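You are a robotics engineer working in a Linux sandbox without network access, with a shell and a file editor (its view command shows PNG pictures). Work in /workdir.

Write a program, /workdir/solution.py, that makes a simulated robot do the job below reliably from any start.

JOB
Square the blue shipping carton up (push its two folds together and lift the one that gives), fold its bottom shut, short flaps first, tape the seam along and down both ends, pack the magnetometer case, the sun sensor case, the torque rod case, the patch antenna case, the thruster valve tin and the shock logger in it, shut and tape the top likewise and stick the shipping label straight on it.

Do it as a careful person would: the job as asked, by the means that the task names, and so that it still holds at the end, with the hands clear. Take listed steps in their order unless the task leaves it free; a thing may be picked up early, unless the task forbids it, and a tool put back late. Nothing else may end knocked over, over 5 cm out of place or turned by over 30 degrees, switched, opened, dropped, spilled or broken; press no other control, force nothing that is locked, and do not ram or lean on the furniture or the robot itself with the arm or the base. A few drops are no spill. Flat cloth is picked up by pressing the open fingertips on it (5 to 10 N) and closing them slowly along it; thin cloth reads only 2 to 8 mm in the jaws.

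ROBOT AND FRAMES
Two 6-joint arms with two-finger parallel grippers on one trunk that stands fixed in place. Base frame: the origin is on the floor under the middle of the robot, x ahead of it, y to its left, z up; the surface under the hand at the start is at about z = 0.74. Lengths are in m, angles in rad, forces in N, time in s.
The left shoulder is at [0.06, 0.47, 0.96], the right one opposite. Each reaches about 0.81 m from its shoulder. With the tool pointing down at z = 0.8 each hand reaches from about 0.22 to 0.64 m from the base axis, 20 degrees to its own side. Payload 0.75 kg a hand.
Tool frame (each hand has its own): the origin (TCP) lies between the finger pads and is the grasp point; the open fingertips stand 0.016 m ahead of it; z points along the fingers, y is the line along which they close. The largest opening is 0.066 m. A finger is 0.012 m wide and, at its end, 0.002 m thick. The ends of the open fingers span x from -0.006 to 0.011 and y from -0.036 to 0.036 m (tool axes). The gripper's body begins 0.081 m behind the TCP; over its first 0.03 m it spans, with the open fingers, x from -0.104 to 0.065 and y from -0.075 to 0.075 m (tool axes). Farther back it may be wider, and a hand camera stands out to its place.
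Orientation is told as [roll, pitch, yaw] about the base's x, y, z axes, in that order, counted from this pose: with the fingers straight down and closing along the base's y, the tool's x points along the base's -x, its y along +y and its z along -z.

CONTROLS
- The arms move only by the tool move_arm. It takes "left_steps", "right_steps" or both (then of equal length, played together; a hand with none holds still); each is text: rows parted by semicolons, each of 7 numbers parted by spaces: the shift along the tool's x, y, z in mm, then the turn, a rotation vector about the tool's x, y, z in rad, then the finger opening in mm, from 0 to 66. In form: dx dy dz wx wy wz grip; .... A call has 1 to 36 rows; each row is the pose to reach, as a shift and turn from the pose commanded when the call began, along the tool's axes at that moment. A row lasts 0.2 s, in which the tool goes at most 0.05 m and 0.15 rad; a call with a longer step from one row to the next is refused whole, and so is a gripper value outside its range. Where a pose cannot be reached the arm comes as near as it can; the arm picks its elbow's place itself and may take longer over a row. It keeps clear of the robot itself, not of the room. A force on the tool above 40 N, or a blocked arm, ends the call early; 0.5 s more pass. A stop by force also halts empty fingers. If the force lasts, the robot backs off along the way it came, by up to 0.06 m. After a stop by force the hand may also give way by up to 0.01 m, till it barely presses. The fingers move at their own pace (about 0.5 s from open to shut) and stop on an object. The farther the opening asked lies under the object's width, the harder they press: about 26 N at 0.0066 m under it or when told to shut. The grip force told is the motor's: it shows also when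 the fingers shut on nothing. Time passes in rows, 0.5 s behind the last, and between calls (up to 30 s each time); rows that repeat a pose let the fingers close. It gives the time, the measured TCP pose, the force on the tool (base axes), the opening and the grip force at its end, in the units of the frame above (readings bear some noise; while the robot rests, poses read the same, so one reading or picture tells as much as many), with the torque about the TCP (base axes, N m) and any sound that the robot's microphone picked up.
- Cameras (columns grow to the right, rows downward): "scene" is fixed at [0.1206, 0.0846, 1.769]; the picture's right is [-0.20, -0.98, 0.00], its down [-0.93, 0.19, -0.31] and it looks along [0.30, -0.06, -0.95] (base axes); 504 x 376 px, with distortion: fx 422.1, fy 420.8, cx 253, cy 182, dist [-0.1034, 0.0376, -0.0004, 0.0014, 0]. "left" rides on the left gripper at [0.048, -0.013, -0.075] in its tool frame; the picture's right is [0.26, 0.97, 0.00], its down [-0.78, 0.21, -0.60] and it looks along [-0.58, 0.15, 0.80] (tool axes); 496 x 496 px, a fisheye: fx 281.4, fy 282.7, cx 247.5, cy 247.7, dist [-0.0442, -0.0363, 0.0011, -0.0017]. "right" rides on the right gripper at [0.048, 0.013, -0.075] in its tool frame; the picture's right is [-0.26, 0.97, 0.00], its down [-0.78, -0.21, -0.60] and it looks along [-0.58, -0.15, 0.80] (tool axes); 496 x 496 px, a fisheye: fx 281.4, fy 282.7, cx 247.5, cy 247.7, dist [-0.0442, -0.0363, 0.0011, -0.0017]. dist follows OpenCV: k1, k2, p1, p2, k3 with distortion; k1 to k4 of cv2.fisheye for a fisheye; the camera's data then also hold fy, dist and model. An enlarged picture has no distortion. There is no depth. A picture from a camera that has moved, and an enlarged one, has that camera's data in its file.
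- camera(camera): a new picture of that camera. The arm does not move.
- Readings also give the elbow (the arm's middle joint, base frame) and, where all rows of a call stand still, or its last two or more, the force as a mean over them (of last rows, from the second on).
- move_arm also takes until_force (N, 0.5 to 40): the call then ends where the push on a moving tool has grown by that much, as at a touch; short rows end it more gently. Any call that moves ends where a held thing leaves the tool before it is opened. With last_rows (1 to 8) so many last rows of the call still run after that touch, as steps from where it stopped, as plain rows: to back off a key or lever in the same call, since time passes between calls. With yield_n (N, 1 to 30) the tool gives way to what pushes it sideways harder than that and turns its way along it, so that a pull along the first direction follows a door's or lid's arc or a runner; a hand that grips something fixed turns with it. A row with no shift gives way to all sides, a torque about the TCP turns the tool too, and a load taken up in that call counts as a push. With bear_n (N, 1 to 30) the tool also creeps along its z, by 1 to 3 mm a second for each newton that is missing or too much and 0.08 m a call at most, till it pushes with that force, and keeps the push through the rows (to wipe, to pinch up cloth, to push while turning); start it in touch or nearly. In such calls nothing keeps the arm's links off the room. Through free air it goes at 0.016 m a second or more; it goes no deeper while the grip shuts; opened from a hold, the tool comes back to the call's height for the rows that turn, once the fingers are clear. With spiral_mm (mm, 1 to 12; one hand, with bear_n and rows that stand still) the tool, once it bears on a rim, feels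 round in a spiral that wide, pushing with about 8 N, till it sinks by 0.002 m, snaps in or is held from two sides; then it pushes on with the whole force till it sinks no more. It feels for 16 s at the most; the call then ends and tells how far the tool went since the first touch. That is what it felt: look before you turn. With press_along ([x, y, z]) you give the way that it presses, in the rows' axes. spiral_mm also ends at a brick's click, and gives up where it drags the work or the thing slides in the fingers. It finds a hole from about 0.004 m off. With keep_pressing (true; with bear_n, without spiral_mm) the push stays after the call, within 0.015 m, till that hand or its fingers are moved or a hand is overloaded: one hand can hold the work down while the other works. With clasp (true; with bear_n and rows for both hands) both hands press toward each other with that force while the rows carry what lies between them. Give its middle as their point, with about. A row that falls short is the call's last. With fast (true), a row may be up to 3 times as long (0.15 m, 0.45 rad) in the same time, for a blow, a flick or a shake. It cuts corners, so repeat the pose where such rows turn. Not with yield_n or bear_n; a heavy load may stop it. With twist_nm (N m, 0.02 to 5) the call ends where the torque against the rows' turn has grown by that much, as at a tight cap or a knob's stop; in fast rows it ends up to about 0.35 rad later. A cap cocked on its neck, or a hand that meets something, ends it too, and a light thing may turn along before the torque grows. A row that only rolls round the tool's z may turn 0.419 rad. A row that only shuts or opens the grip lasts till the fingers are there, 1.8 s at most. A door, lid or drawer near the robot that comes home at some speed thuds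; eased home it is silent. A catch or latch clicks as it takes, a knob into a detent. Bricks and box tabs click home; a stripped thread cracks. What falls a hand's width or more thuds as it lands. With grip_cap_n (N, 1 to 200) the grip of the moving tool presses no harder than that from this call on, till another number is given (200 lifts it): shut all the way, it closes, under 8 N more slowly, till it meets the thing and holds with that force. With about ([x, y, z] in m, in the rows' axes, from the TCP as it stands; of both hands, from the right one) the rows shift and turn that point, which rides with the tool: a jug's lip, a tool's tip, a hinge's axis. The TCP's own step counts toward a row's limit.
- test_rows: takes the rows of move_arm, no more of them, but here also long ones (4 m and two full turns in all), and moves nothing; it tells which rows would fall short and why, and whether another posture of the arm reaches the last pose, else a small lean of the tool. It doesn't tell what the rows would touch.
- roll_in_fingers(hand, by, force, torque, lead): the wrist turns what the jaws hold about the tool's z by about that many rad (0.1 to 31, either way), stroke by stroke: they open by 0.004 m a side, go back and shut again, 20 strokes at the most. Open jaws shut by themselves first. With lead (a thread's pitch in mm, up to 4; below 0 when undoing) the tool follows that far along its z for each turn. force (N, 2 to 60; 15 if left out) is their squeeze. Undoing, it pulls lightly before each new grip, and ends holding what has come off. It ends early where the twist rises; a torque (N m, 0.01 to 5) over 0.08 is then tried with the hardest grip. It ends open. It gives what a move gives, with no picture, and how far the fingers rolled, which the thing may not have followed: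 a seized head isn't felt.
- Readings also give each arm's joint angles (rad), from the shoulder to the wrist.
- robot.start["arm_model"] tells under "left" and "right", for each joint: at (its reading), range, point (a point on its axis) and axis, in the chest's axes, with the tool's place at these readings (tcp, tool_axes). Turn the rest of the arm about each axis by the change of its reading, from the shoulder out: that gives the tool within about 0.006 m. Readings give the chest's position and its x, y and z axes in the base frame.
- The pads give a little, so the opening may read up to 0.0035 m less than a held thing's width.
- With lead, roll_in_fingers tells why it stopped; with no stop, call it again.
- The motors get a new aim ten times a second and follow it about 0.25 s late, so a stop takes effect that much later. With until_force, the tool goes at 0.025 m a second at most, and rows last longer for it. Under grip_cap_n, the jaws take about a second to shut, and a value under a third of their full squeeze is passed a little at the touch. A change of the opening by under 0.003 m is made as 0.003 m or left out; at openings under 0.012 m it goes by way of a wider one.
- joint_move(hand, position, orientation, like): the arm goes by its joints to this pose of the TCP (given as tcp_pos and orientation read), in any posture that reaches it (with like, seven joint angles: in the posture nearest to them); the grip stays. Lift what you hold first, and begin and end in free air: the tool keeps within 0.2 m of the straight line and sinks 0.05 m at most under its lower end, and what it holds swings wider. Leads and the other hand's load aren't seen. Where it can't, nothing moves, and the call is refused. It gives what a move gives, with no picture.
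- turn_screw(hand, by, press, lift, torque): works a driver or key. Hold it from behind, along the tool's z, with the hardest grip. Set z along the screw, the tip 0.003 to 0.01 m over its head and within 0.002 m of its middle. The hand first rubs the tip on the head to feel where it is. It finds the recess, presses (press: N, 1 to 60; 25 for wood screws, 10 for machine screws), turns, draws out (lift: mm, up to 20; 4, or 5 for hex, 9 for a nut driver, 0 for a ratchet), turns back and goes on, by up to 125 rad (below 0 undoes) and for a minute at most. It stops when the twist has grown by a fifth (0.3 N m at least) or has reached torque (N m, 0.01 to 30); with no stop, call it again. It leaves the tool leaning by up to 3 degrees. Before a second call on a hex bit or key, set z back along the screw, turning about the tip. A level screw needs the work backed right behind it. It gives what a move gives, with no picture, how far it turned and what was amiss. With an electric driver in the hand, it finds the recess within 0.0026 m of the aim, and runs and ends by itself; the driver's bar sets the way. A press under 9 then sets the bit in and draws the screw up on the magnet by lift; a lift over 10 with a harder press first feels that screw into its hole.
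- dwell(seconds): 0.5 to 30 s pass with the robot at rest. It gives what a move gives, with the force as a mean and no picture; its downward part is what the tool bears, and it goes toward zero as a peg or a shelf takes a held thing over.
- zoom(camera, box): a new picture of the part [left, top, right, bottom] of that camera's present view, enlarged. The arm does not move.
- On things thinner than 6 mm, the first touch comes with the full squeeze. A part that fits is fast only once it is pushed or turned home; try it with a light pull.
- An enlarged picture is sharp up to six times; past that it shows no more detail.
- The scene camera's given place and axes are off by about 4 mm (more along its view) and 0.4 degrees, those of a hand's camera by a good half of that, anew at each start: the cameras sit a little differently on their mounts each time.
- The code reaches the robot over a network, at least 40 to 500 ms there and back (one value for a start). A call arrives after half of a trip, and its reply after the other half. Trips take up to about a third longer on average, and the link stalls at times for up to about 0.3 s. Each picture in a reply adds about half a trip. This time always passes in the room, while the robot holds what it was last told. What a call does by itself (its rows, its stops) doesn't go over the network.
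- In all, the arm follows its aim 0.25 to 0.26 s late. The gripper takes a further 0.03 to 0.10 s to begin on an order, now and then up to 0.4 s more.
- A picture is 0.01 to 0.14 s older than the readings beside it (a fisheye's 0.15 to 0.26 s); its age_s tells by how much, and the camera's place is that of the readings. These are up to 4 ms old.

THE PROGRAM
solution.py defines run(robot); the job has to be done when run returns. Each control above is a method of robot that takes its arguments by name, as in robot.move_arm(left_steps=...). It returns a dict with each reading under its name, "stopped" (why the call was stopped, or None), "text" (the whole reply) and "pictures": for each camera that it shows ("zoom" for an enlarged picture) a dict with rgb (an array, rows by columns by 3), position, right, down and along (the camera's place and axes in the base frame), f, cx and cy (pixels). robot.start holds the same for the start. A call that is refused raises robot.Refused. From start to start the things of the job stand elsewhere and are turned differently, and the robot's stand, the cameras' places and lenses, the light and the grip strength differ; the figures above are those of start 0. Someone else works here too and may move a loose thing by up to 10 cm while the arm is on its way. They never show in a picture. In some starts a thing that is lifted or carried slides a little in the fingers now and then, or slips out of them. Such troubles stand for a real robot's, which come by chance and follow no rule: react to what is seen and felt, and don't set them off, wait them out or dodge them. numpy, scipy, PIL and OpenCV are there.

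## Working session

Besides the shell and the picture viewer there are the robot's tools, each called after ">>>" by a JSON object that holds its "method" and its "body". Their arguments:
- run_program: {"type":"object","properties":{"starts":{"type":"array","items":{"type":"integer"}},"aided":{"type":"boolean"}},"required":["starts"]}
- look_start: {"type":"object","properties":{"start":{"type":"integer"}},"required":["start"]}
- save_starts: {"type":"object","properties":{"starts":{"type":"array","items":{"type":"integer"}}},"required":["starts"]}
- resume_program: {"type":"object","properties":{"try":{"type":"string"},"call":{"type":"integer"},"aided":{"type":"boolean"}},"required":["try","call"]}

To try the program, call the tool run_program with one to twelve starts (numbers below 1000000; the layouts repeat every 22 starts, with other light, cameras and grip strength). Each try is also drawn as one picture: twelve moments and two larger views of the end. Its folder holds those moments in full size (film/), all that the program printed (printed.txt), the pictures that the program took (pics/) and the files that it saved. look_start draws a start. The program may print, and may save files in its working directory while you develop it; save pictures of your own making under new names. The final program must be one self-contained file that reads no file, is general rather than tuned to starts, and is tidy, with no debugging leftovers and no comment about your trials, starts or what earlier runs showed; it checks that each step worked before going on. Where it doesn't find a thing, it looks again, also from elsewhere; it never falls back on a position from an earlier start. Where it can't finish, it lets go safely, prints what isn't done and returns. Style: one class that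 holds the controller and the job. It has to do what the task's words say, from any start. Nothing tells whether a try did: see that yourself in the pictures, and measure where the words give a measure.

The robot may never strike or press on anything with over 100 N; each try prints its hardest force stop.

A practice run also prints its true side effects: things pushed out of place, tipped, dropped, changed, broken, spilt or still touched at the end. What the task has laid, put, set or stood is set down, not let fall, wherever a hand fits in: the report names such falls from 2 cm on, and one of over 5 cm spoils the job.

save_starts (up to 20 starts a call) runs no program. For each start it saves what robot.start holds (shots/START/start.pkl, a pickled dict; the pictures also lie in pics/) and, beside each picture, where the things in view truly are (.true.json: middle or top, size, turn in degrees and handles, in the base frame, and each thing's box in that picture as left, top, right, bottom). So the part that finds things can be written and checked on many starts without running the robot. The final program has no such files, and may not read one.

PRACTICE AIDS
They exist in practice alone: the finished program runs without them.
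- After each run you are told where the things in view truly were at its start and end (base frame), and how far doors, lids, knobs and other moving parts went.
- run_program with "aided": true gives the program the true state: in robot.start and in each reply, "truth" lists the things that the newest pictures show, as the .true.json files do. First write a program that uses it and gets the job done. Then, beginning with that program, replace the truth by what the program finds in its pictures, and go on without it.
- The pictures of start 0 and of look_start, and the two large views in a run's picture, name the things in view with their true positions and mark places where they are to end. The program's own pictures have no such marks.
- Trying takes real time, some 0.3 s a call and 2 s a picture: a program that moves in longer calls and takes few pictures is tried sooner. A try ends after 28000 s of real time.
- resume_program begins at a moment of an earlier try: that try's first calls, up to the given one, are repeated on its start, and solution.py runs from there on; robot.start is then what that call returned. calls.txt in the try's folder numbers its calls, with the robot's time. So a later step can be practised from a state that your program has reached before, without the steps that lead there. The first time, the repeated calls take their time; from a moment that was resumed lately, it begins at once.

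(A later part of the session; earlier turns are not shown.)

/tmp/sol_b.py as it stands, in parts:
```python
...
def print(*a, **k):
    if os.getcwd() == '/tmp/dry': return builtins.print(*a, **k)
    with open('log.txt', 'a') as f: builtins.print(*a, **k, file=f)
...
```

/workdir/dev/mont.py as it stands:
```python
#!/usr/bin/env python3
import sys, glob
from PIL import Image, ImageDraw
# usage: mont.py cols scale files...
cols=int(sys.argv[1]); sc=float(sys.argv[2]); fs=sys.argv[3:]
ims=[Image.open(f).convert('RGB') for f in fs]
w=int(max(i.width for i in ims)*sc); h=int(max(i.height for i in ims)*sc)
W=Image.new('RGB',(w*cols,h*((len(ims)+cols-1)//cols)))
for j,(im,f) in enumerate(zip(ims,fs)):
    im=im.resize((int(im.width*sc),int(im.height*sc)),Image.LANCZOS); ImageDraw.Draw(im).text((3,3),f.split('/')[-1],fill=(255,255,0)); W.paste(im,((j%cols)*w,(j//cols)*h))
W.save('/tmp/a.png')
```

```bash
cd /workdir/runs/152_start227; python3 /workdir/dev/mont.py 3 1 p13.png f0461_carton.png f0466_carton.png f0478_carton.png f0482_carton.png f0490_carton.png; grep "fit carton" log.txt | awk -F'[][]' '$2>=440 && $2<=470' | cut -c1-120
```

```text
  [440] fit carton scene 0.82 [0.352 0.039 0.792] 91.3 [87.  4.  0. -0.  2.] 
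  [448] fit carton scene 0.75 [0.352 0.039 0.792] 91.4 [87.  4.  0. -0.  3.] 
  [461] fit carton scene 0.72 [0.352 0.039 0.792] 91.7 [87.  4.  0. -0.  3.] 
  [461] fit carton scene 0.74 [0.353 0.038 0.792] 90.7 [87.  4. 88. -0. 88.] 
  [461] fit carton scene 0.33 [0.359 0.035 0.792] 87.9 [89. 38. 88. 44. 88.] 
  [461] fit carton scene 0.35 [0.359 0.038 0.792] 88.3 [90. 90. 88. 43. 88.] 
  [461] fit carton scene 0.35 [0.359 0.035 0.792] 87.9 [88. 37. 88. 90. 88.] 
  [461] fit carton scene 0.72 [0.352 0.039 0.792] 91.7 [87.  4.  0. -0.  3.] 
  [466] fit carton left 0.65 [0.35  0.04  0.792] 91.5 [87.  5. 88.  0. 88.] [ 0.8 -0.3  0.4 -1.4 -3.8  2.6]
  [468] fit carton right 0.70 [0.348 0.04  0.792] 91.1 [88.  4. 88.  0. 88.] [-1.7 -0.1 -0.1  4.5 -2.8  0.8]
```

View /tmp/a.png

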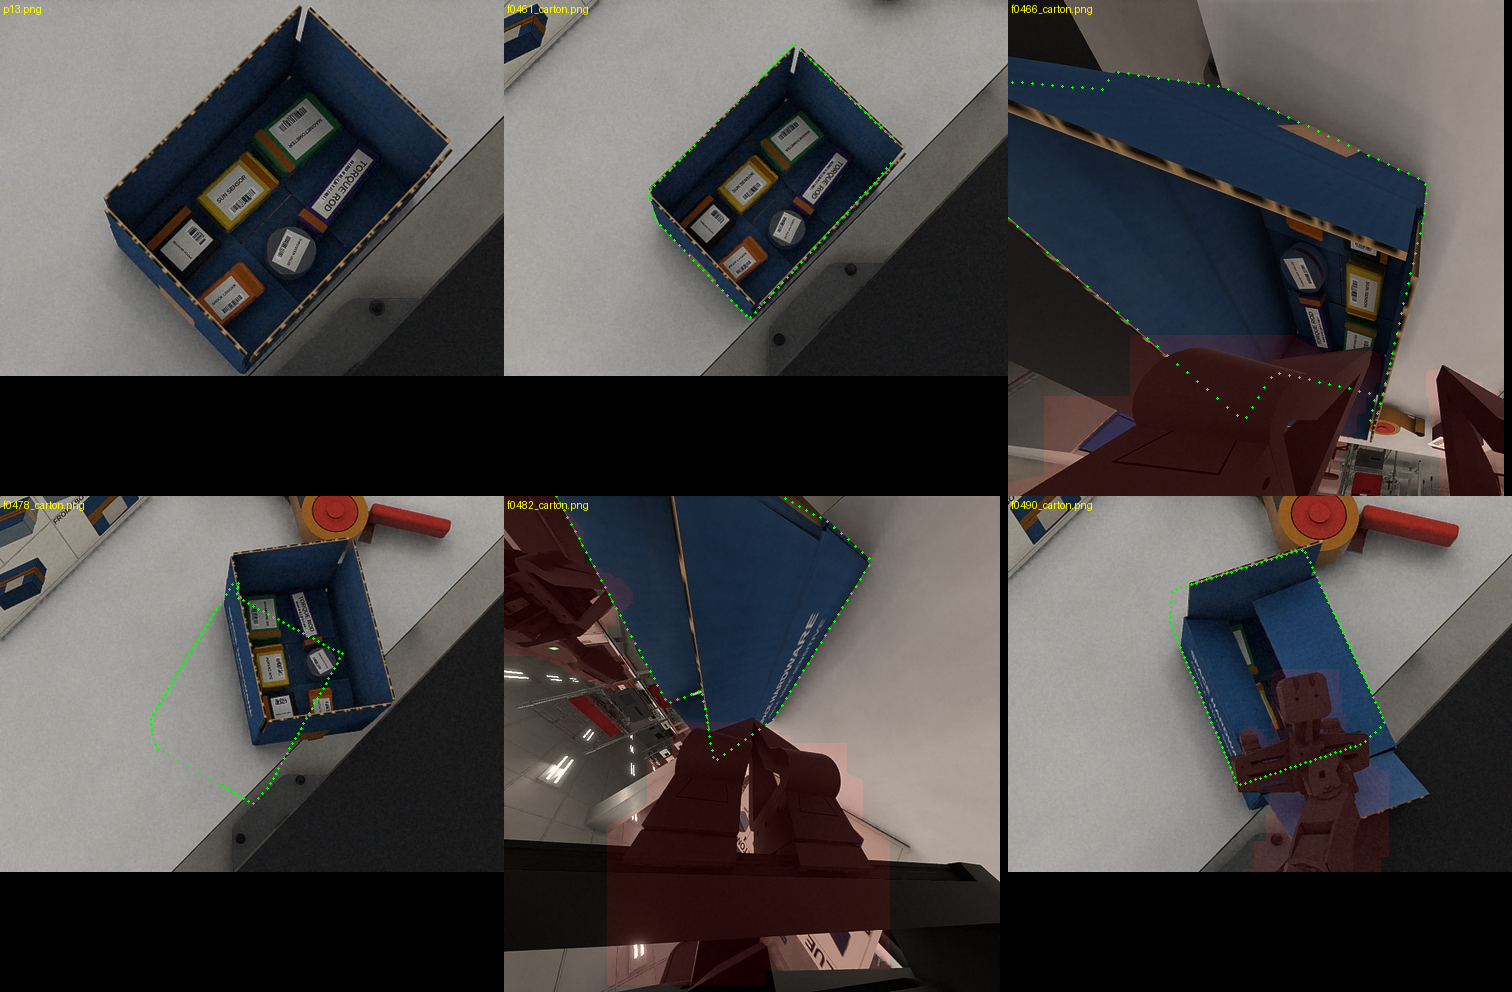

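```bash
cd /workdir; python3 - <<'E'
import glob,re,collections
c=collections.Counter()
for f in sorted(glob.glob('/workdir/runs/*_start*/log.txt')):
    run=int(f.split('/')[-2].split('_')[0])
    if run<113: continue
    t=open(f).read()
    for k in (5,14):
        m=re.search(r'== %d shut.*?(checkpoint s%d|\Z)'%(k,k),t,re.S)
        if m:
            n=len(re.findall(r"easiest fold the short flaps [-\d]+ \{'l",m.group(0))); c[k,n]+=1
            if n!=1: print(f.split('/')[-2],k,n)
print(c)
E
cat src/75_label.py; awk '/== 14 /{p=1} p' runs/152_start182/log.txt | cut -c1-190 | grep "fit carton scene\|STOP\|Mishap\|==\|why\|NOTE\|fit ship" | head -50
```

```text
141_start1034 14 2
152_start227 14 0
Counter({(5, 1): 98, (14, 1): 87, (14, 2): 1, (14, 0): 1})

    # ------------------------------------------------------------ labelling

    def at_label(self, L, along, up, pitch, skew):
        """The right hand, with one finger over the other, at the near end of a label."""
        tip = vec(along - LABEL_SIZE[0] / 2, 0, up)
        return L @ pointing(tip, vec(1, 0, 0), 90 - pitch, x=(0, 1, 0)) @ pitched(skew)

    def peeling(self, choice):
        """The right hand's poses: three on the way to the label's end, one at it, and three on the way up."""
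        return [self.at_label(self.where(LABEL), along, up, *choice) for along, up in
                ((-0.06, 0.06), (-0.035, 0.01), (-0.01, 0), (0.012, -0.003), (0, 0.02), (-0.03, 0.07), (-0.1, 0.14))]

    def label_spot(self):
        """The label's place: along the middle of the near flap."""
        return self.where(CARTON) @ pose((0, 0.04, TOP))

    def laying(self, height, back=0.0, pitch=25):
        """The right hand, so high over the carton, with the label's far end in its place."""
        along = LABEL_SIZE[0] - math.sqrt(0.01 - height ** 2) - back
        return self.at_label(self.label_spot() @ self.amends, along, height, pitch, self.skew)

    def lowering(self):
        """The right hand's poses while the label comes down on the carton, its far end first."""
        poses = [self.laying(height) for height in (0.06, 0.05, 0.04, 0.03, 0.02, 0.012)]
        return [shifted(poses[0], UP * 0.03), *poses]

    def take_label(self):
        """Pinch the end of the label that stands out from its feeder, and peel it off."""
        chosen, self.amends = [], pose()

        def can_lay(skew):
            self.skew = skew
            return rehearse(RIGHT, self.lowering())[0] > 0.2

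        def plan():
            skews = filter(can_lay, (0, 15, -15, 22, -30))
            choices = [(pitch, skew) for skew in skews for pitch in (35, 42, 28, 50, 22)]
            chosen[:] = self.easiest("take the label", choices, lambda choice: {RIGHT: self.peeling(choice)},
                                     LABEL, "feeder", opening=0.024, most=0.5)
            return {RIGHT: (chosen[1][RIGHT], OPEN)}

        self.approach(LABEL, plan)
        path = self.peeling(chosen[0])
        self.move({RIGHT: [path[1], (path[2], 0.024)]}, 0.06)
        self.move({RIGHT: path[3]}, 0.03, rest=1)
        self.set_grip({RIGHT: 0})
        self.move({RIGHT: path[4:6]}, 0.03)
        self.move({RIGHT: path[6]}, 0.05)
        self.hold(RIGHT, LABEL, inverse(self.where(LABEL)) @ path[3])
        self.skew, self.peeled = chosen[0][1], (self.posture(RIGHT), path)

    def check_feeder(self):
        """See that the label has come off with the hand, which has to be out of the way by now."""
        L = self.taken_from[LABEL]
        if self.looks_like(LABEL, apply(L, circle(np.zeros(3), 0.025)), margin=0.15).mean() > 0.5:
            self.expect(LABEL, L, 0.005, 0.05)
            self.let_go(RIGHT, OPEN)
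            raise Failed("the label is still on its feeder")

    def line_up(self):
        """Turn and shift the hand till the label, which may have slid in the fingers, is seen over its place."""
        self.holds[LABEL] = self.at_label(pose(), 0.012, 0, -DROOP, self.skew)
        for _ in range(3):
            if not self.see_held(LABEL, RIGHT, SCENE, vec(0.008, 0.002, 0.005, 0.15, 0.1, 0.02)):
                return
            L = inverse(self.label_spot()) @ self.at(RIGHT) @ inverse(self.holds[LABEL])
            turn, before = azimuth(L[:3, 1]) - SQUARE, self.amends
            if abs(turn) < rad(2) and abs(L[1, 3]) < 0.004:
                return
            self.amends = shifted(turned(before, -UP * turn, L[:3, 3]), (0, -L[1, 3], 0))
            if not rehearse(RIGHT, self.lowering(), start=self.posture(RIGHT))[0]:
                self.amends = blend(before, self.amends, 0.3)
            self.move({RIGHT: self.lowering()[0]}, 0.03, rest=1)

    def return_label(self):
        """Lay the held label back on its feeder, the way it came."""
        q, path = self.peeled
        self.travel(RIGHT, q)
        self.move({RIGHT: path[5:2:-1]}, 0.03)
        self.let_go(RIGHT, 0.024)
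        self.move({RIGHT: path[2::-1]}, 0.05)

    def press_label(self, *alongs):
        """Press the label on with the left fingertips, at places along its middle."""
        L = self.label_spot()

        def finger(along, up, turn, tilt):
            return L @ pointing(vec(along, 0, up), heading(SQUARE + rad(turn)), tilt, x=(1, 0, 0))

        def path(choice):
            return {LEFT: [finger(alongs[0], 0.06, *choice), finger(alongs[-1], 0, *choice)]}

        choices = itertools.product((30, 50, 70), (40, 50))
        choice, q = self.easiest("press the label on", choices, path, CARTON, LABEL, opening=0, most=0.5)
        self.travel(LEFT, q[LEFT], 0)
        for along in alongs:
            over, near, on = [finger(along, up, *choice) for up in (0.025, 0.008, 0)]
            self.move({LEFT: [over, near]}, 0.06)
            self.move({LEFT: self.pressing(LEFT, on, -UP * 8)}, 0.03, rest=2)
            self.move({LEFT: over}, 0.06)
        self.move({LEFT: finger(alongs[-1], 0.06, *choice)})

    def lay_label(self):
        """Lay the label's far end on the near flap, press that on, and let go of the other."""
        self.see_carton()
        if not self.holding[RIGHT]:
            self.take_label()
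        q = self.easiest("lay the label", [0], lambda _: {RIGHT: self.lowering()}, CARTON, laden=False)[1]
        self.travel(RIGHT, q[RIGHT])
        self.check_feeder()
        self.line_up()
        self.move({RIGHT: self.lowering()[1:]}, 0.03)
        self.press_label(0.038, 0.005)
        self.let_go(RIGHT, 0.012)
        self.expect(LABEL, self.label_spot(), 0.01, 0.1)

    def smooth_label(self):
        """Slide the right hand off the label's end, and press that end on."""
        if apart(self.aim(RIGHT), self.lowering()[-1])[0] < 0.01:
            self.move({RIGHT: [self.laying(0.012, 0.03, 36), self.laying(0.04, 0.045, 46)]}, 0.04)
        self.press_label(-0.038)
        self.park(*HANDS)

    def check_label(self):
        self.see_carton()
        if not self.see(LABEL, SCENE, 0.015):
            raise Failed("the label isn't seen on the carton")
        if apart(self.where(LABEL), self.where(CARTON))[1] > rad(8):
            raise Failed("the label is crooked")
== 14 shut and tape the top
  [445] fit carton scene 0.94 [0.354 0.037 0.792] 90.0 [88.  3.  1. -0.  4.] 
  [458] fit carton scene 0.96 [0.354 0.04  0.792] 90.4 [88.  3. 85. -0. 85.] 
  [475] fit carton scene 0.91 [ 0.348 -0.099  0.792] 145.1 [88. -0. 86.  2. 85.] 
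  [487] fit carton scene 1.01 [ 0.349 -0.1    0.792] 151.5 [89. 90. 90. 90. 89.] 
[515] t=1293 STOP stopped in row 6 (right hand): the arm was blocked; the commanded pose is now the measured one | l [ 0.307 -0.06   0.848] e[ 13 -11  37] F[-2  3  6] g65.5 | r [ 0.599 -0.23
Mishap: the tape gun was stopped.
  [533] fit carton scene 0.84 [ 0.349 -0.101  0.792] 151.7 [89. 90. 90. 90. 88.] 
  [540] fit carton scene 0.85 [ 0.349 -0.101  0.792] 151.7 [89. 90. 90. 90. 88.] 
  [546] fit carton scene 1.00 [ 0.354 -0.098  0.792] 153.8 [89. 90. 90. 90. 90.] 
  [610] fit carton scene 0.88 [ 0.355 -0.097  0.792] 154.8 [89. 90. 90. 90. 89.] 
== 15 put the tape gun back
NOTE 0.35,-0.10,155 
== 16 lay the label on
  [624] fit carton scene 0.89 [ 0.355 -0.097  0.792] 154.8 [89. 90. 90. 90. 89.] 
   why [35, 0] right {'room': 9, 'reach': 9, 'bend': 9, 'gap': (9, ''), 'lost': 0} || {'room': (0.1), 'reach': (0.023), 'bend': (1.14), 'gap': ((0.067), 'platfo', 0), 'lost': 2}
   why [22, 0] right {'room': (0.05), 'reach': (0.027), 'bend': (1.17), 'gap': ((0.045), 'carton', 1), 'lost': 2} || {'room': (0.05), 'reach': (0.027), 'bend': (1.17), 'gap': ((0.045), 'cart
   why [50, -15] right 
   why [28, -30] right 
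Mishap: there is no room to take the label.
  [625] fit carton scene 0.89 [ 0.355 -0.097  0.792] 154.8 [89. 90. 90. 90. 89.] 
   why [35, 0] right {'room': 9, 'reach': 9, 'bend': 9, 'gap': (9, ''), 'lost': 0} || {'room': (0.1), 'reach': (0.023), 'bend': (1.14), 'gap': ((0.067), 'platfo', 0), 'lost': 2}
   why [22, 0] right {'room': (0.05), 'reach': (0.027), 'bend': (1.17), 'gap': ((0.045), 'carton', 1), 'lost': 2} || {'room': (0.05), 'reach': (0.027), 'bend': (1.17), 'gap': ((0.045), 'cart
   why [50, -15] right 
   why [28, -30] right 
Mishap: there is no room to take the label.
  [626] fit carton scene 0.89 [ 0.355 -0.097  0.792] 154.8 [89. 90. 90. 90. 89.] 
Mishap: there is no room to take the label.
  [627] fit carton scene 0.89 [ 0.355 -0.097  0.792] 154.8 [89. 90. 90. 90. 89.] 
Mishap: there is no room to take the label.
```

```bash
cd /workdir/src; wc -l *.py; cat 80_job.py
```

```text
   225 00_head.py
   160 05_shapes.py
   213 10_sight.py
   304 30_motion.py
   324 40_seeing.py
   224 50_square.py
   181 55_carry.py
   116 60_flaps.py
   314 65_tape.py
   269 70_pack.py
   130 75_label.py
    77 80_job.py
   145 dev.py
    21 drop.py
    16 dropdry.py
     6 dropdry2.py
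    58 dry.py
    18 dry_more.py
     5 sub.py
     6 t1.py
     9 t2.py
     2 t3.py
     8 t4.py
    52 tlib.py
    17 tr.py
    12 y.py
    17 y0.py
    10 y1.py
    22 y2.py
    15 y3.py
    16 ychain.py
     8 yr.py
    11 z.py
  3011 total

    # ------------------------------------------------------------ the job

    def shut_and_tape(self):
        """Fold the upper flaps, the short ones first, and tape them, going on from where they are seen to be."""
        half_done = [(a, 88, b, 88) for a, b in ((0, 0), (48, 48), (90, 48), (48, 90))]
        self.see_carton(self.flaps(), *half_done, (0, 0, 0, 0))
        if self.flaps()[1::2].min() < 76:
            self.fold_short_flaps()
        if self.flaps()[::2].max() < 20:
            self.slide_open(ASLANT, self.ease_of_taping)
        self.fold_long_flaps()
        self.take_gun()
        self.lay_tape()

    def turn_over(self):
        """Stand the carton on its taped bottom, if possible where it is easy to pack."""
        if not self.lower_flaps:
            self.lower_flaps = SQUARE
            self.expect_carton(self.where(CARTON) @ rolled(180), (90, 0, 0, 0, 0))
        self.make_room()
        self.stand_up(lambda T, most: max(min(most, 0.25), self.ease_of_packing(T, most)))

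    def clear_hands(self):
        """Draw the hands back from what they touch, lay down what they hold, and park them."""
        for hand in sorted(HANDS, key=lambda hand: bool(self.holding[hand])):
            name, T = self.holding[hand], self.at(hand)
            if not name and self.reading[hand + "_grip_force"] > 5:
                self.let_go(hand, self.gap(hand) + 0.015)
            path = [T, backed(T, 0.008), shifted(backed(T, 0.012), UP * 0.06)]
            if T[2, 3] < 1 and rehearse(hand, path, start=self.posture(hand))[0]:
                self.move({hand: path}, 0.06)
            if name == GUN:
                self.lift_gun()
                self.put_gun_back()
            elif name in ITEMS:
                self.put_aside(hand)
            self.park(hand)

    def attempt(self, step, *arguments):
        """Do a step. After a mishap, clear the hands and begin it anew. Tells whether it got done."""
        for again in range(4):
            try:
                if again:
                    self.clear_hands()
                step(*arguments)
                return True
            except (Failed, self.robot.Refused, LookupError, ValueError, cv2.error) as mishap:
                print(f"Mishap: {mishap}.")
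        return False

    def steps(self):
        """The job, as (what it is in words, the step, its arguments)."""
        return [("check the arms by their cameras", self.calibrate), ("find the things", self.survey),
                ("make room", self.make_room), ("square the carton up", self.square_up),
                ("stand it bottom up", self.stand_up), ("shut and tape its bottom", self.shut_and_tape),
                ("put the tape gun down", self.return_gun), ("turn the carton over", self.turn_over),
                *[("pack the " + name, self.pack, name) for name in ITEMS],
                ("shut and tape the top", self.shut_and_tape), ("put the tape gun back", self.return_gun),
                ("lay the label on", self.lay_label), ("press its end on", self.smooth_label),
                ("see that the label is straight", self.check_label)]

    def do_job(self):
        """Do the steps in their order, up to one that fails; a tape gun that is astray doesn't hold up the rest."""
        undone, stuck = [], False
        for words, step, *arguments in self.steps():
            if stuck or not self.attempt(step, *arguments):
                undone.append(words)
                stuck = stuck or step != self.return_gun
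        if self.holding[RIGHT] == LABEL:
            self.attempt(self.return_label)
        self.attempt(self.clear_hands)
        print(f"Not done: {'; '.join(undone)}." if undone else "The carton is packed, taped and labelled.")


def run(robot):
    Packer(robot).do_job()
```

```bash
cd /workdir/src; cat 55_carry.py; cat 60_flaps.py
```

```text
    # ------------------------------------------------------------ moving the carton

    def hull(self):
        """The box round the square carton with its upper flaps straight, in its own frame."""
        points = corners(carton_boxes(SQUARE, np.zeros(4), self.lower_flaps)).reshape(-1, 3)
        return box((points.min(0) + points.max(0)) / 2, np.ptp(points, axis=0))

    def resting(self, T, lift=0.0):
        """A pose of the carton, raised or lowered until its lowest point is so high over the table."""
        return shifted(T, UP * (TABLE + lift - corners(placed(T, self.hull()))[..., 2].min()))

    def spots(self, places, *rolls):
        """The carton's poses at places (x, y, yaw), with x counted from as near to the robot as the table allows."""
        near = max(self.edge + 0.085, 0.35)
        return [self.resting(upright((near + x, y, 0), rad(yaw)) @ rolled(roll))
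                for x, y, yaw in places for roll in rolls or [0]]

    def rated(self, spots, then=lambda T, most: most):
        """The spots that are clear of other things, each with how easy then(T, most) finds the next steps there."""
        others = balls_round(self.surroundings(CARTON, "table", "platform"))
        rooms = [(T, min(0.9, clearance(others, placed(T, self.hull())) / 0.025)) for T in spots]
        return [(T, then(T, room)) for T, room in rooms if room > 0]

    def see_carton(self, *flaps):
        """Measure where the squared carton is; its upper flaps are as they were, or at one of these sets of angles."""
        T = self.resting(self.where(CARTON))
        self.see_guesses([(T, (90, *angles)) for angles in flaps or [self.flaps()]])

    def upper_side(self, T):
        """Which side of the taped carton is seen to be up near a pose: -1 its bottom, 0 a printed wall, 1 its open top.

        Its outline is much the same in all three cases.
        """
        middle = upright((*placed(T, self.hull())[0, 0, :2], TABLE + 0.18), azimuth(T[:3, 0]))
        top = apply(middle, level_grid((-0.09, -0.066), (0.09, 0.066), 0.003, 0))
        view = self.view(SCENE, top, 0.15)
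        tape, letters = [sample(likeness(name, view), project(view, top)).mean() for name in (TAPE, LABEL)]
        return -1 if tape > 0.15 else 0 if letters > 0.03 else 1

    def clasps(self, side, *poses):
        """Ways to lay the fingers' ends, which alone hold by friction, on a short wall: high up at all these poses."""
        middle = sum(T[2, :3] * (0.875 - T[2, 3]) for T in poses).clip((0, -0.045, -0.03), (0, 0.045, 0.03))
        return [facing(middle + (side * (LENGTH / 2 + CARD), 0, 0), (-side, 0, 0), y=(0, sign, 0)) @ pitched(pitch)
                for pitch in (8, 0, -8) for sign in (1, -1)]

    def ease_of_clasping(self, T, most=0.9):
        return self.ease_of(*[(self.clasps(side, T), lambda H, hand=hand: {hand: [backed(T @ H, 0.035), T @ H]}, CLASP)
                              for hand, side in SIDES], most=most)

    def stand_up(self, *then):
        """Lift the carton by its short walls and roll it, a quarter at a time, till the flaps to be folded point up."""
        wanted = 0.4
        for _ in range(8):
            T = self.where(CARTON)
            if T[2, 2] > 0.5:
                return
            self.look_round()
            upside_down, hard_to_clasp = T[2, 2] < -0.5, self.ease_of_clasping(T) < wanted
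            wanted = wanted - 0.15 if hard_to_clasp else 0.4
            if hard_to_clasp and upside_down:
                self.slide_shut()
            elif hard_to_clasp:
                self.slide_lying()
            else:
                spots = (self.rated(self.spots(ACROSS, 90, -90), self.ease_of_clasping) if upside_down
                         else self.rated(self.spots(ACROSS), *then))
                self.carry(spots, self.clasps, CLASP, CLASP, lift=0.04, squeeze=10)
        raise Failed("the carton doesn't get turned over")

    def slide(self, spots, *how):
        """Slide the carton to the best of some rated spots, or half of the way if the hands can't follow it there."""
        return self.carry(spots + [(blend(self.where(CARTON), T, 0.5), 0.7 * ease) for T, ease in spots], *how)

    def slide_lying(self):
        """Nudge the carton on its side to where both hands can clasp it."""
        def grasps(side, start, _):
            up = start[2, :3]
            tip, way = vec(side * (LENGTH / 2 + CARD + 0.005), 0, 0) + up * 0.03, -side * vec(1, 0, 0)
            hands = [facing(tip, way * math.sin(rad(tilt)) - up * math.cos(rad(tilt)), y=(0, 0, sign))
                     for tilt in (55, 42, 68, 30) for sign in (1, -1)]
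            return [turned(H, way * swivel, tip) for swivel in (0, 0.6, -0.6) for H in hands]

        T = self.where(CARTON)
        off = wrap(SQUARE - azimuth(T[:3, 0]))
        spots = [shifted(turned(T, UP * turn, T[:3, 3]), heading(SQUARE - off + turn / 2) * by)
                 for by in (0, 0.04, -0.04, 0.08, -0.08, 0.12, -0.12)
                 for turn in (off, off / 2, 0, off + 0.12, off - 0.12)]
        self.slide(self.rated(spots, self.ease_of_clasping), grasps, CLASP, CLASP)

    def slide_shut(self):
        """Slide the carton, taped side up, to where both hands can clasp it; each goes astride a corner."""
        def grasps(side, *_):
            out = side * unit((1, 1, 0))
            tip = side * vec(LENGTH / 2 + CARD, WIDTH / 2 + CARD, 0) + out * (0.005 - CLASP / 2) - UP * 0.02
            return [facing(tip, UP * math.cos(rad(tilt)) - out * math.sin(rad(tilt)), y=np.cross(UP, out) * sign)
                    for tilt in (55, 40) for sign in (-1, 1)]

        self.slide(self.rated(self.spots(ACROSS, 180), self.ease_of_clasping), grasps, CLASP, CLASP)

    def slide_open(self, places, ease):
        """Slide the carton by its two standing long flaps to the one of some places where it is easiest to go on."""
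        def grasps(side, *_):
            over_short_flap = ((0.08, 40), (0.09, 60)) if self.flaps()[1::2].min() > 76 else ()
            across, height = -side * (WIDTH + CARD) / 2, HINGE[0] + FLAP - 0.035
            return [pointing(vec(side * along, across, height), vec(-side, 0, 0), tilt, y=(0, sign, 0))
                    for along, tilt in ((0.06, 20), (0.06, 0), *over_short_flap, (0, 0)) for sign in (1, -1)]

        self.look_round()
        spots = self.rated(self.spots(places), ease)
        for _ in range(4):
            if 0.6 * self.slide(spots, grasps, 0.04, 0, 0.003) < ease(self.where(CARTON)):
                return
        raise Failed("the carton doesn't get to where it is needed")

    def carry(self, spots, grasps, wide, narrow, lift=0.0, squeeze=0):
        """Take the carton in both hands to the best of some rated spots. Gives that one's rating.

        grasps(side, start, goal) gives a hand's choices; the fingers come at a wide opening and hold at a narrow one.
        """
        others = balls_round(self.surroundings(CARTON, "table", "platform"))
        way = {}

        def course(goal):
            start = self.resting(self.where(CARTON))
            between = [self.resting(blend(start, goal, t), lift) for t in np.linspace(0, 1, 9)]
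            return [start, *between, self.resting(goal, min(lift, 0.006)), goal]

        def path(grasp, steps):
            poses = [T @ grasp for T in steps[:1] + steps[1:-2:2] + steps[-1:]]
            return [backed(poses[0], back), *poses, backed(poses[-1], back)]

        def plan():
            best = 0
            for goal, rating in spots:
                if rating <= 1.1 * best:
                    continue
                steps, tried = course(goal), {}
                ease = min(rating, *[0.2 + clearance(others, placed(T, self.hull())) / 0.02 for T in steps[3:]])
                try:
                    for hand, side in SIDES:
                        tried[hand] = self.easiest("hold the carton", grasps(side, steps[0], goal),
                                                   lambda grasp: {hand: path(grasp, steps)}, CARTON,
                                                   opening=wide, least=1.1 * best, most=ease)
                        ease = self.ease
                except Failed:
                    continue
                best = ease
                way.update(tried, goal=goal, rating=rating)
            if not best:
                raise Failed("there is no way to move the carton")
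            return {hand: (way[hand][1][hand], wide) for hand in HANDS}

        def holding(poses):
            return {hand: [self.pressing(hand, T @ way[hand][0], -side * squeeze * T[:3, 0]) for T in poses]
                    for hand, side in SIDES}

        def beside(T, *gaps):
            return {hand: [backed(T @ way[hand][0], gap) for gap in gaps] for hand in HANDS}

        back = 0.035 if narrow else 0.06
        self.approach(CARTON, plan)
        steps = course(way["goal"])
        self.move(beside(steps[0], 0.008), 0.06)
        self.move(holding(steps[:1]), 0.025)
        self.set_grip(dict.fromkeys(HANDS, narrow))
        if self.move(holding(steps[1:-1]), 0.08):
            self.move(holding(steps[-1:]), 0.02, rest=1)
        else:
            self.move({hand: shifted(self.aim(hand), -UP * lift) for hand in HANDS}, 0.03)
        self.set_grip(dict.fromkeys(HANDS, wide))
        self.move({hand: [backed(self.at(hand), gap) for gap in (0.003, back)] for hand in HANDS}, 0.05)
        self.expect(CARTON, steps[-1])
        self.park(*HANDS)
        between = [blend(steps[0], steps[-1], t) for t in (0.7, 0.3)]
        poses = steps[-1], steps[0], *[resting_on(T, end) for T in between for end in (steps[-1], steps[0])]
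        if squeeze and self.lower_flaps:
            up = self.upper_side(steps[-1])
            poses = [T for T in poses if round(T[2, 2]) == up] or poses
        self.see_guesses([(T, (90, *self.flaps())) for T in poses])
        return way["rating"]

    # ------------------------------------------------------------ folding the flaps

    def flaps(self):
        """The upper flaps' angles in degrees: long, short, long, short."""
        return np.degrees(self.state[PART[FOLDS]][1:])

    def at_short_flap(self, hand, T, angle, lean, out=0.0):
        """The inner finger of an open hand on the short flap on its side, and the way in which that flap gives."""
        inward = T[:3, 0] * (-1 if hand == LEFT else 1)
        along, onward = [inward * math.sin(a) + UP * math.cos(a) for a in (rad(angle), rad(angle + 90))]
        tip = T[:3, 3] - inward * (LENGTH + CARD) / 2 + UP * HINGE[1] + along * 0.05 - onward * (0.003 + out)
        H = pointing(tip, inward, np.interp(angle, (0, 70), (42, 33)), y=T[:3, 0])
        H = H @ pose((0, 0.03 if hand == LEFT else -0.03, 0), rot((0, rad(lean), 0)))
        return H, onward

    def short_flap_path(self, hand, T, lean):
        return ([self.at_short_flap(hand, T, 0, lean, 0.035)[0]]
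                + [self.at_short_flap(hand, T, angle, lean)[0] for angle in (0, 45, 90, 140)])

    def fold_short_flaps(self):
        """Push both short flaps in together, and hold them far past shut until they stay shut."""
        leans = {}

        def plan():
            goals = {}
            for hand in HANDS:
                leans[hand], q = self.easiest("fold the short flaps", (0, -12, 12, -24),
                                              lambda lean: {hand: self.short_flap_path(hand, self.where(CARTON), lean)},
                                              CARTON, opening=0.06)
                goals[hand] = q[hand], 0.06
            return goals

        def push(angles, share, out=0.0, speed=0.06):
            paths = {hand: [] for hand in HANDS}
            for hand, angle in itertools.product(HANDS, angles):
                H, onward = self.at_short_flap(hand, self.where(CARTON), angle, leans[hand], out)
                paths[hand].append(self.pressing(hand, H, onward * share * np.interp(angle, (0, 120, 136), (0, 5, 9))))
            return self.move(paths, speed)

        for seconds in (15, 30, 30):
            self.approach(CARTON, plan)
            if push(range(0, 137, 8), 1):
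                self.call("dwell", seconds=seconds)
            push(range(128, 70, -12), 0.3)
            out = self.where(CARTON)[:3, 0] * 0.012
            self.move({hand: [shifted(self.at(hand), out * side + UP * up) for up in (0.006, 0.09)]
                       for hand, side in SIDES}, 0.08)
            self.forget(FOLDS, value=np.radians((90, 0, 85, 0, 85)))
            self.park(*HANDS)
            self.see_carton((0, 85, 0, 85), (0, 55, 0, 55), (0, 0, 0, 0))
            if self.flaps()[1::2].min() > 76:
                return
        raise Failed("the short flaps don't stay shut")

    def at_long_flap(self, hand, T, angle, lean, out=0.0, along=0.03):
        """Shut fingers on the long flap that is the hand's own, and the way in which that flap gives."""
        inward = vec(0, 1 if hand == LEFT else -1, 0)
        radial, onward = [inward * math.sin(a) + UP * math.cos(a) for a in (rad(angle), rad(angle + 90))]
        tip = (vec(along, 0, HINGE[0]) - inward * (WIDTH + CARD) / 2 + radial * np.interp(angle, (0, 90), (0.065, 0.05))
               - onward * (0.004 + out))
        H = pointing(tip, inward, np.interp(angle, (0, 90), (40, 30)), x=(1, 0, 0)) @ pitched(-lean)
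        return T @ H, T[:3, :3] @ onward

    def straddle(self, T):
        """The left hand with a finger on each long flap, near their left ends."""
        return T @ pointing(vec(0.06, 0, TOP + 0.003), vec(-1, 0, 0), 40, x=(1, 0, 0))

    def beside_seam(self, T, choice):
        """The left hand on its own long flap, out of the tape gun's way."""
        along, turn = choice
        toward = heading(SQUARE + rad(turn))
        return T @ pointing(vec(along, -0.062, TOP + 0.003), toward, 40, x=toward)

    def long_flap_search(self, hand, T):
        """The choices, their paths and the opening with which a hand may fold its long flap."""
        def path(lean):
            poses = [self.at_long_flap(hand, T, *at)[0] for at in ((0, lean, 0.035), (45, lean), (90, lean))]
            return {hand: poses + [self.straddle(T) if hand == LEFT else shifted(poses[-1], -0.1 * T[:3, 0])]}

        return (25, 15, 35) if hand == LEFT else (0, -15, 15), path, 0

    def fold_long_flaps(self):
        """Fold both long flaps together, and leave the left hand holding them down."""
        leans = {}

        def plan():
            goals = {}
            for hand in HANDS:
                choices, path, _ = self.long_flap_search(hand, self.where(CARTON))
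                leans[hand], q = self.easiest("fold the long flaps", choices, path, CARTON, opening=0)
                goals[hand] = q[hand], 0
            return goals

        def pushing(hand, angle, force, along=0.03):
            H, onward = self.at_long_flap(hand, T, angle, leans[hand], along=along)
            return self.pressing(hand, H, onward * force)

        self.approach(CARTON, plan)
        T = self.where(CARTON)
        folding = {hand: [pushing(hand, angle, angle / 15) for angle in range(0, 91, 6)] for hand in HANDS}
        if not self.move(folding, 0.06):
            raise Failed("the long flaps don't fold")
        self.move({RIGHT: [pushing(RIGHT, 90, 4, along) for along in (-0.076, -0.07)]}, 0.05)
        first, turning = self.at_long_flap(LEFT, T, 90, leans[LEFT])[0], []
        for t in np.linspace(0.1, 1, 10):
            H = blend(first, self.straddle(T), t)
            H = shifted(H, UP * OPEN / 2 * t * abs(H[2, 1]))
            turning.append((self.pressing(LEFT, H, -UP * (6 + 10 * t)), OPEN * t))
        self.move({LEFT: turning}, 0.05)
        self.move({RIGHT: shifted(self.at(RIGHT), UP * 0.08 + T[:3, 1] * 0.04)})
        self.forget(FOLDS, STANDING, np.radians([90] * 5))
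        self.park(RIGHT)
        self.see_carton([90] * 4, (48, 90, 48, 90))
        if self.flaps()[::2].min() < 80:
            raise Failed("the long flaps aren't shut")
```

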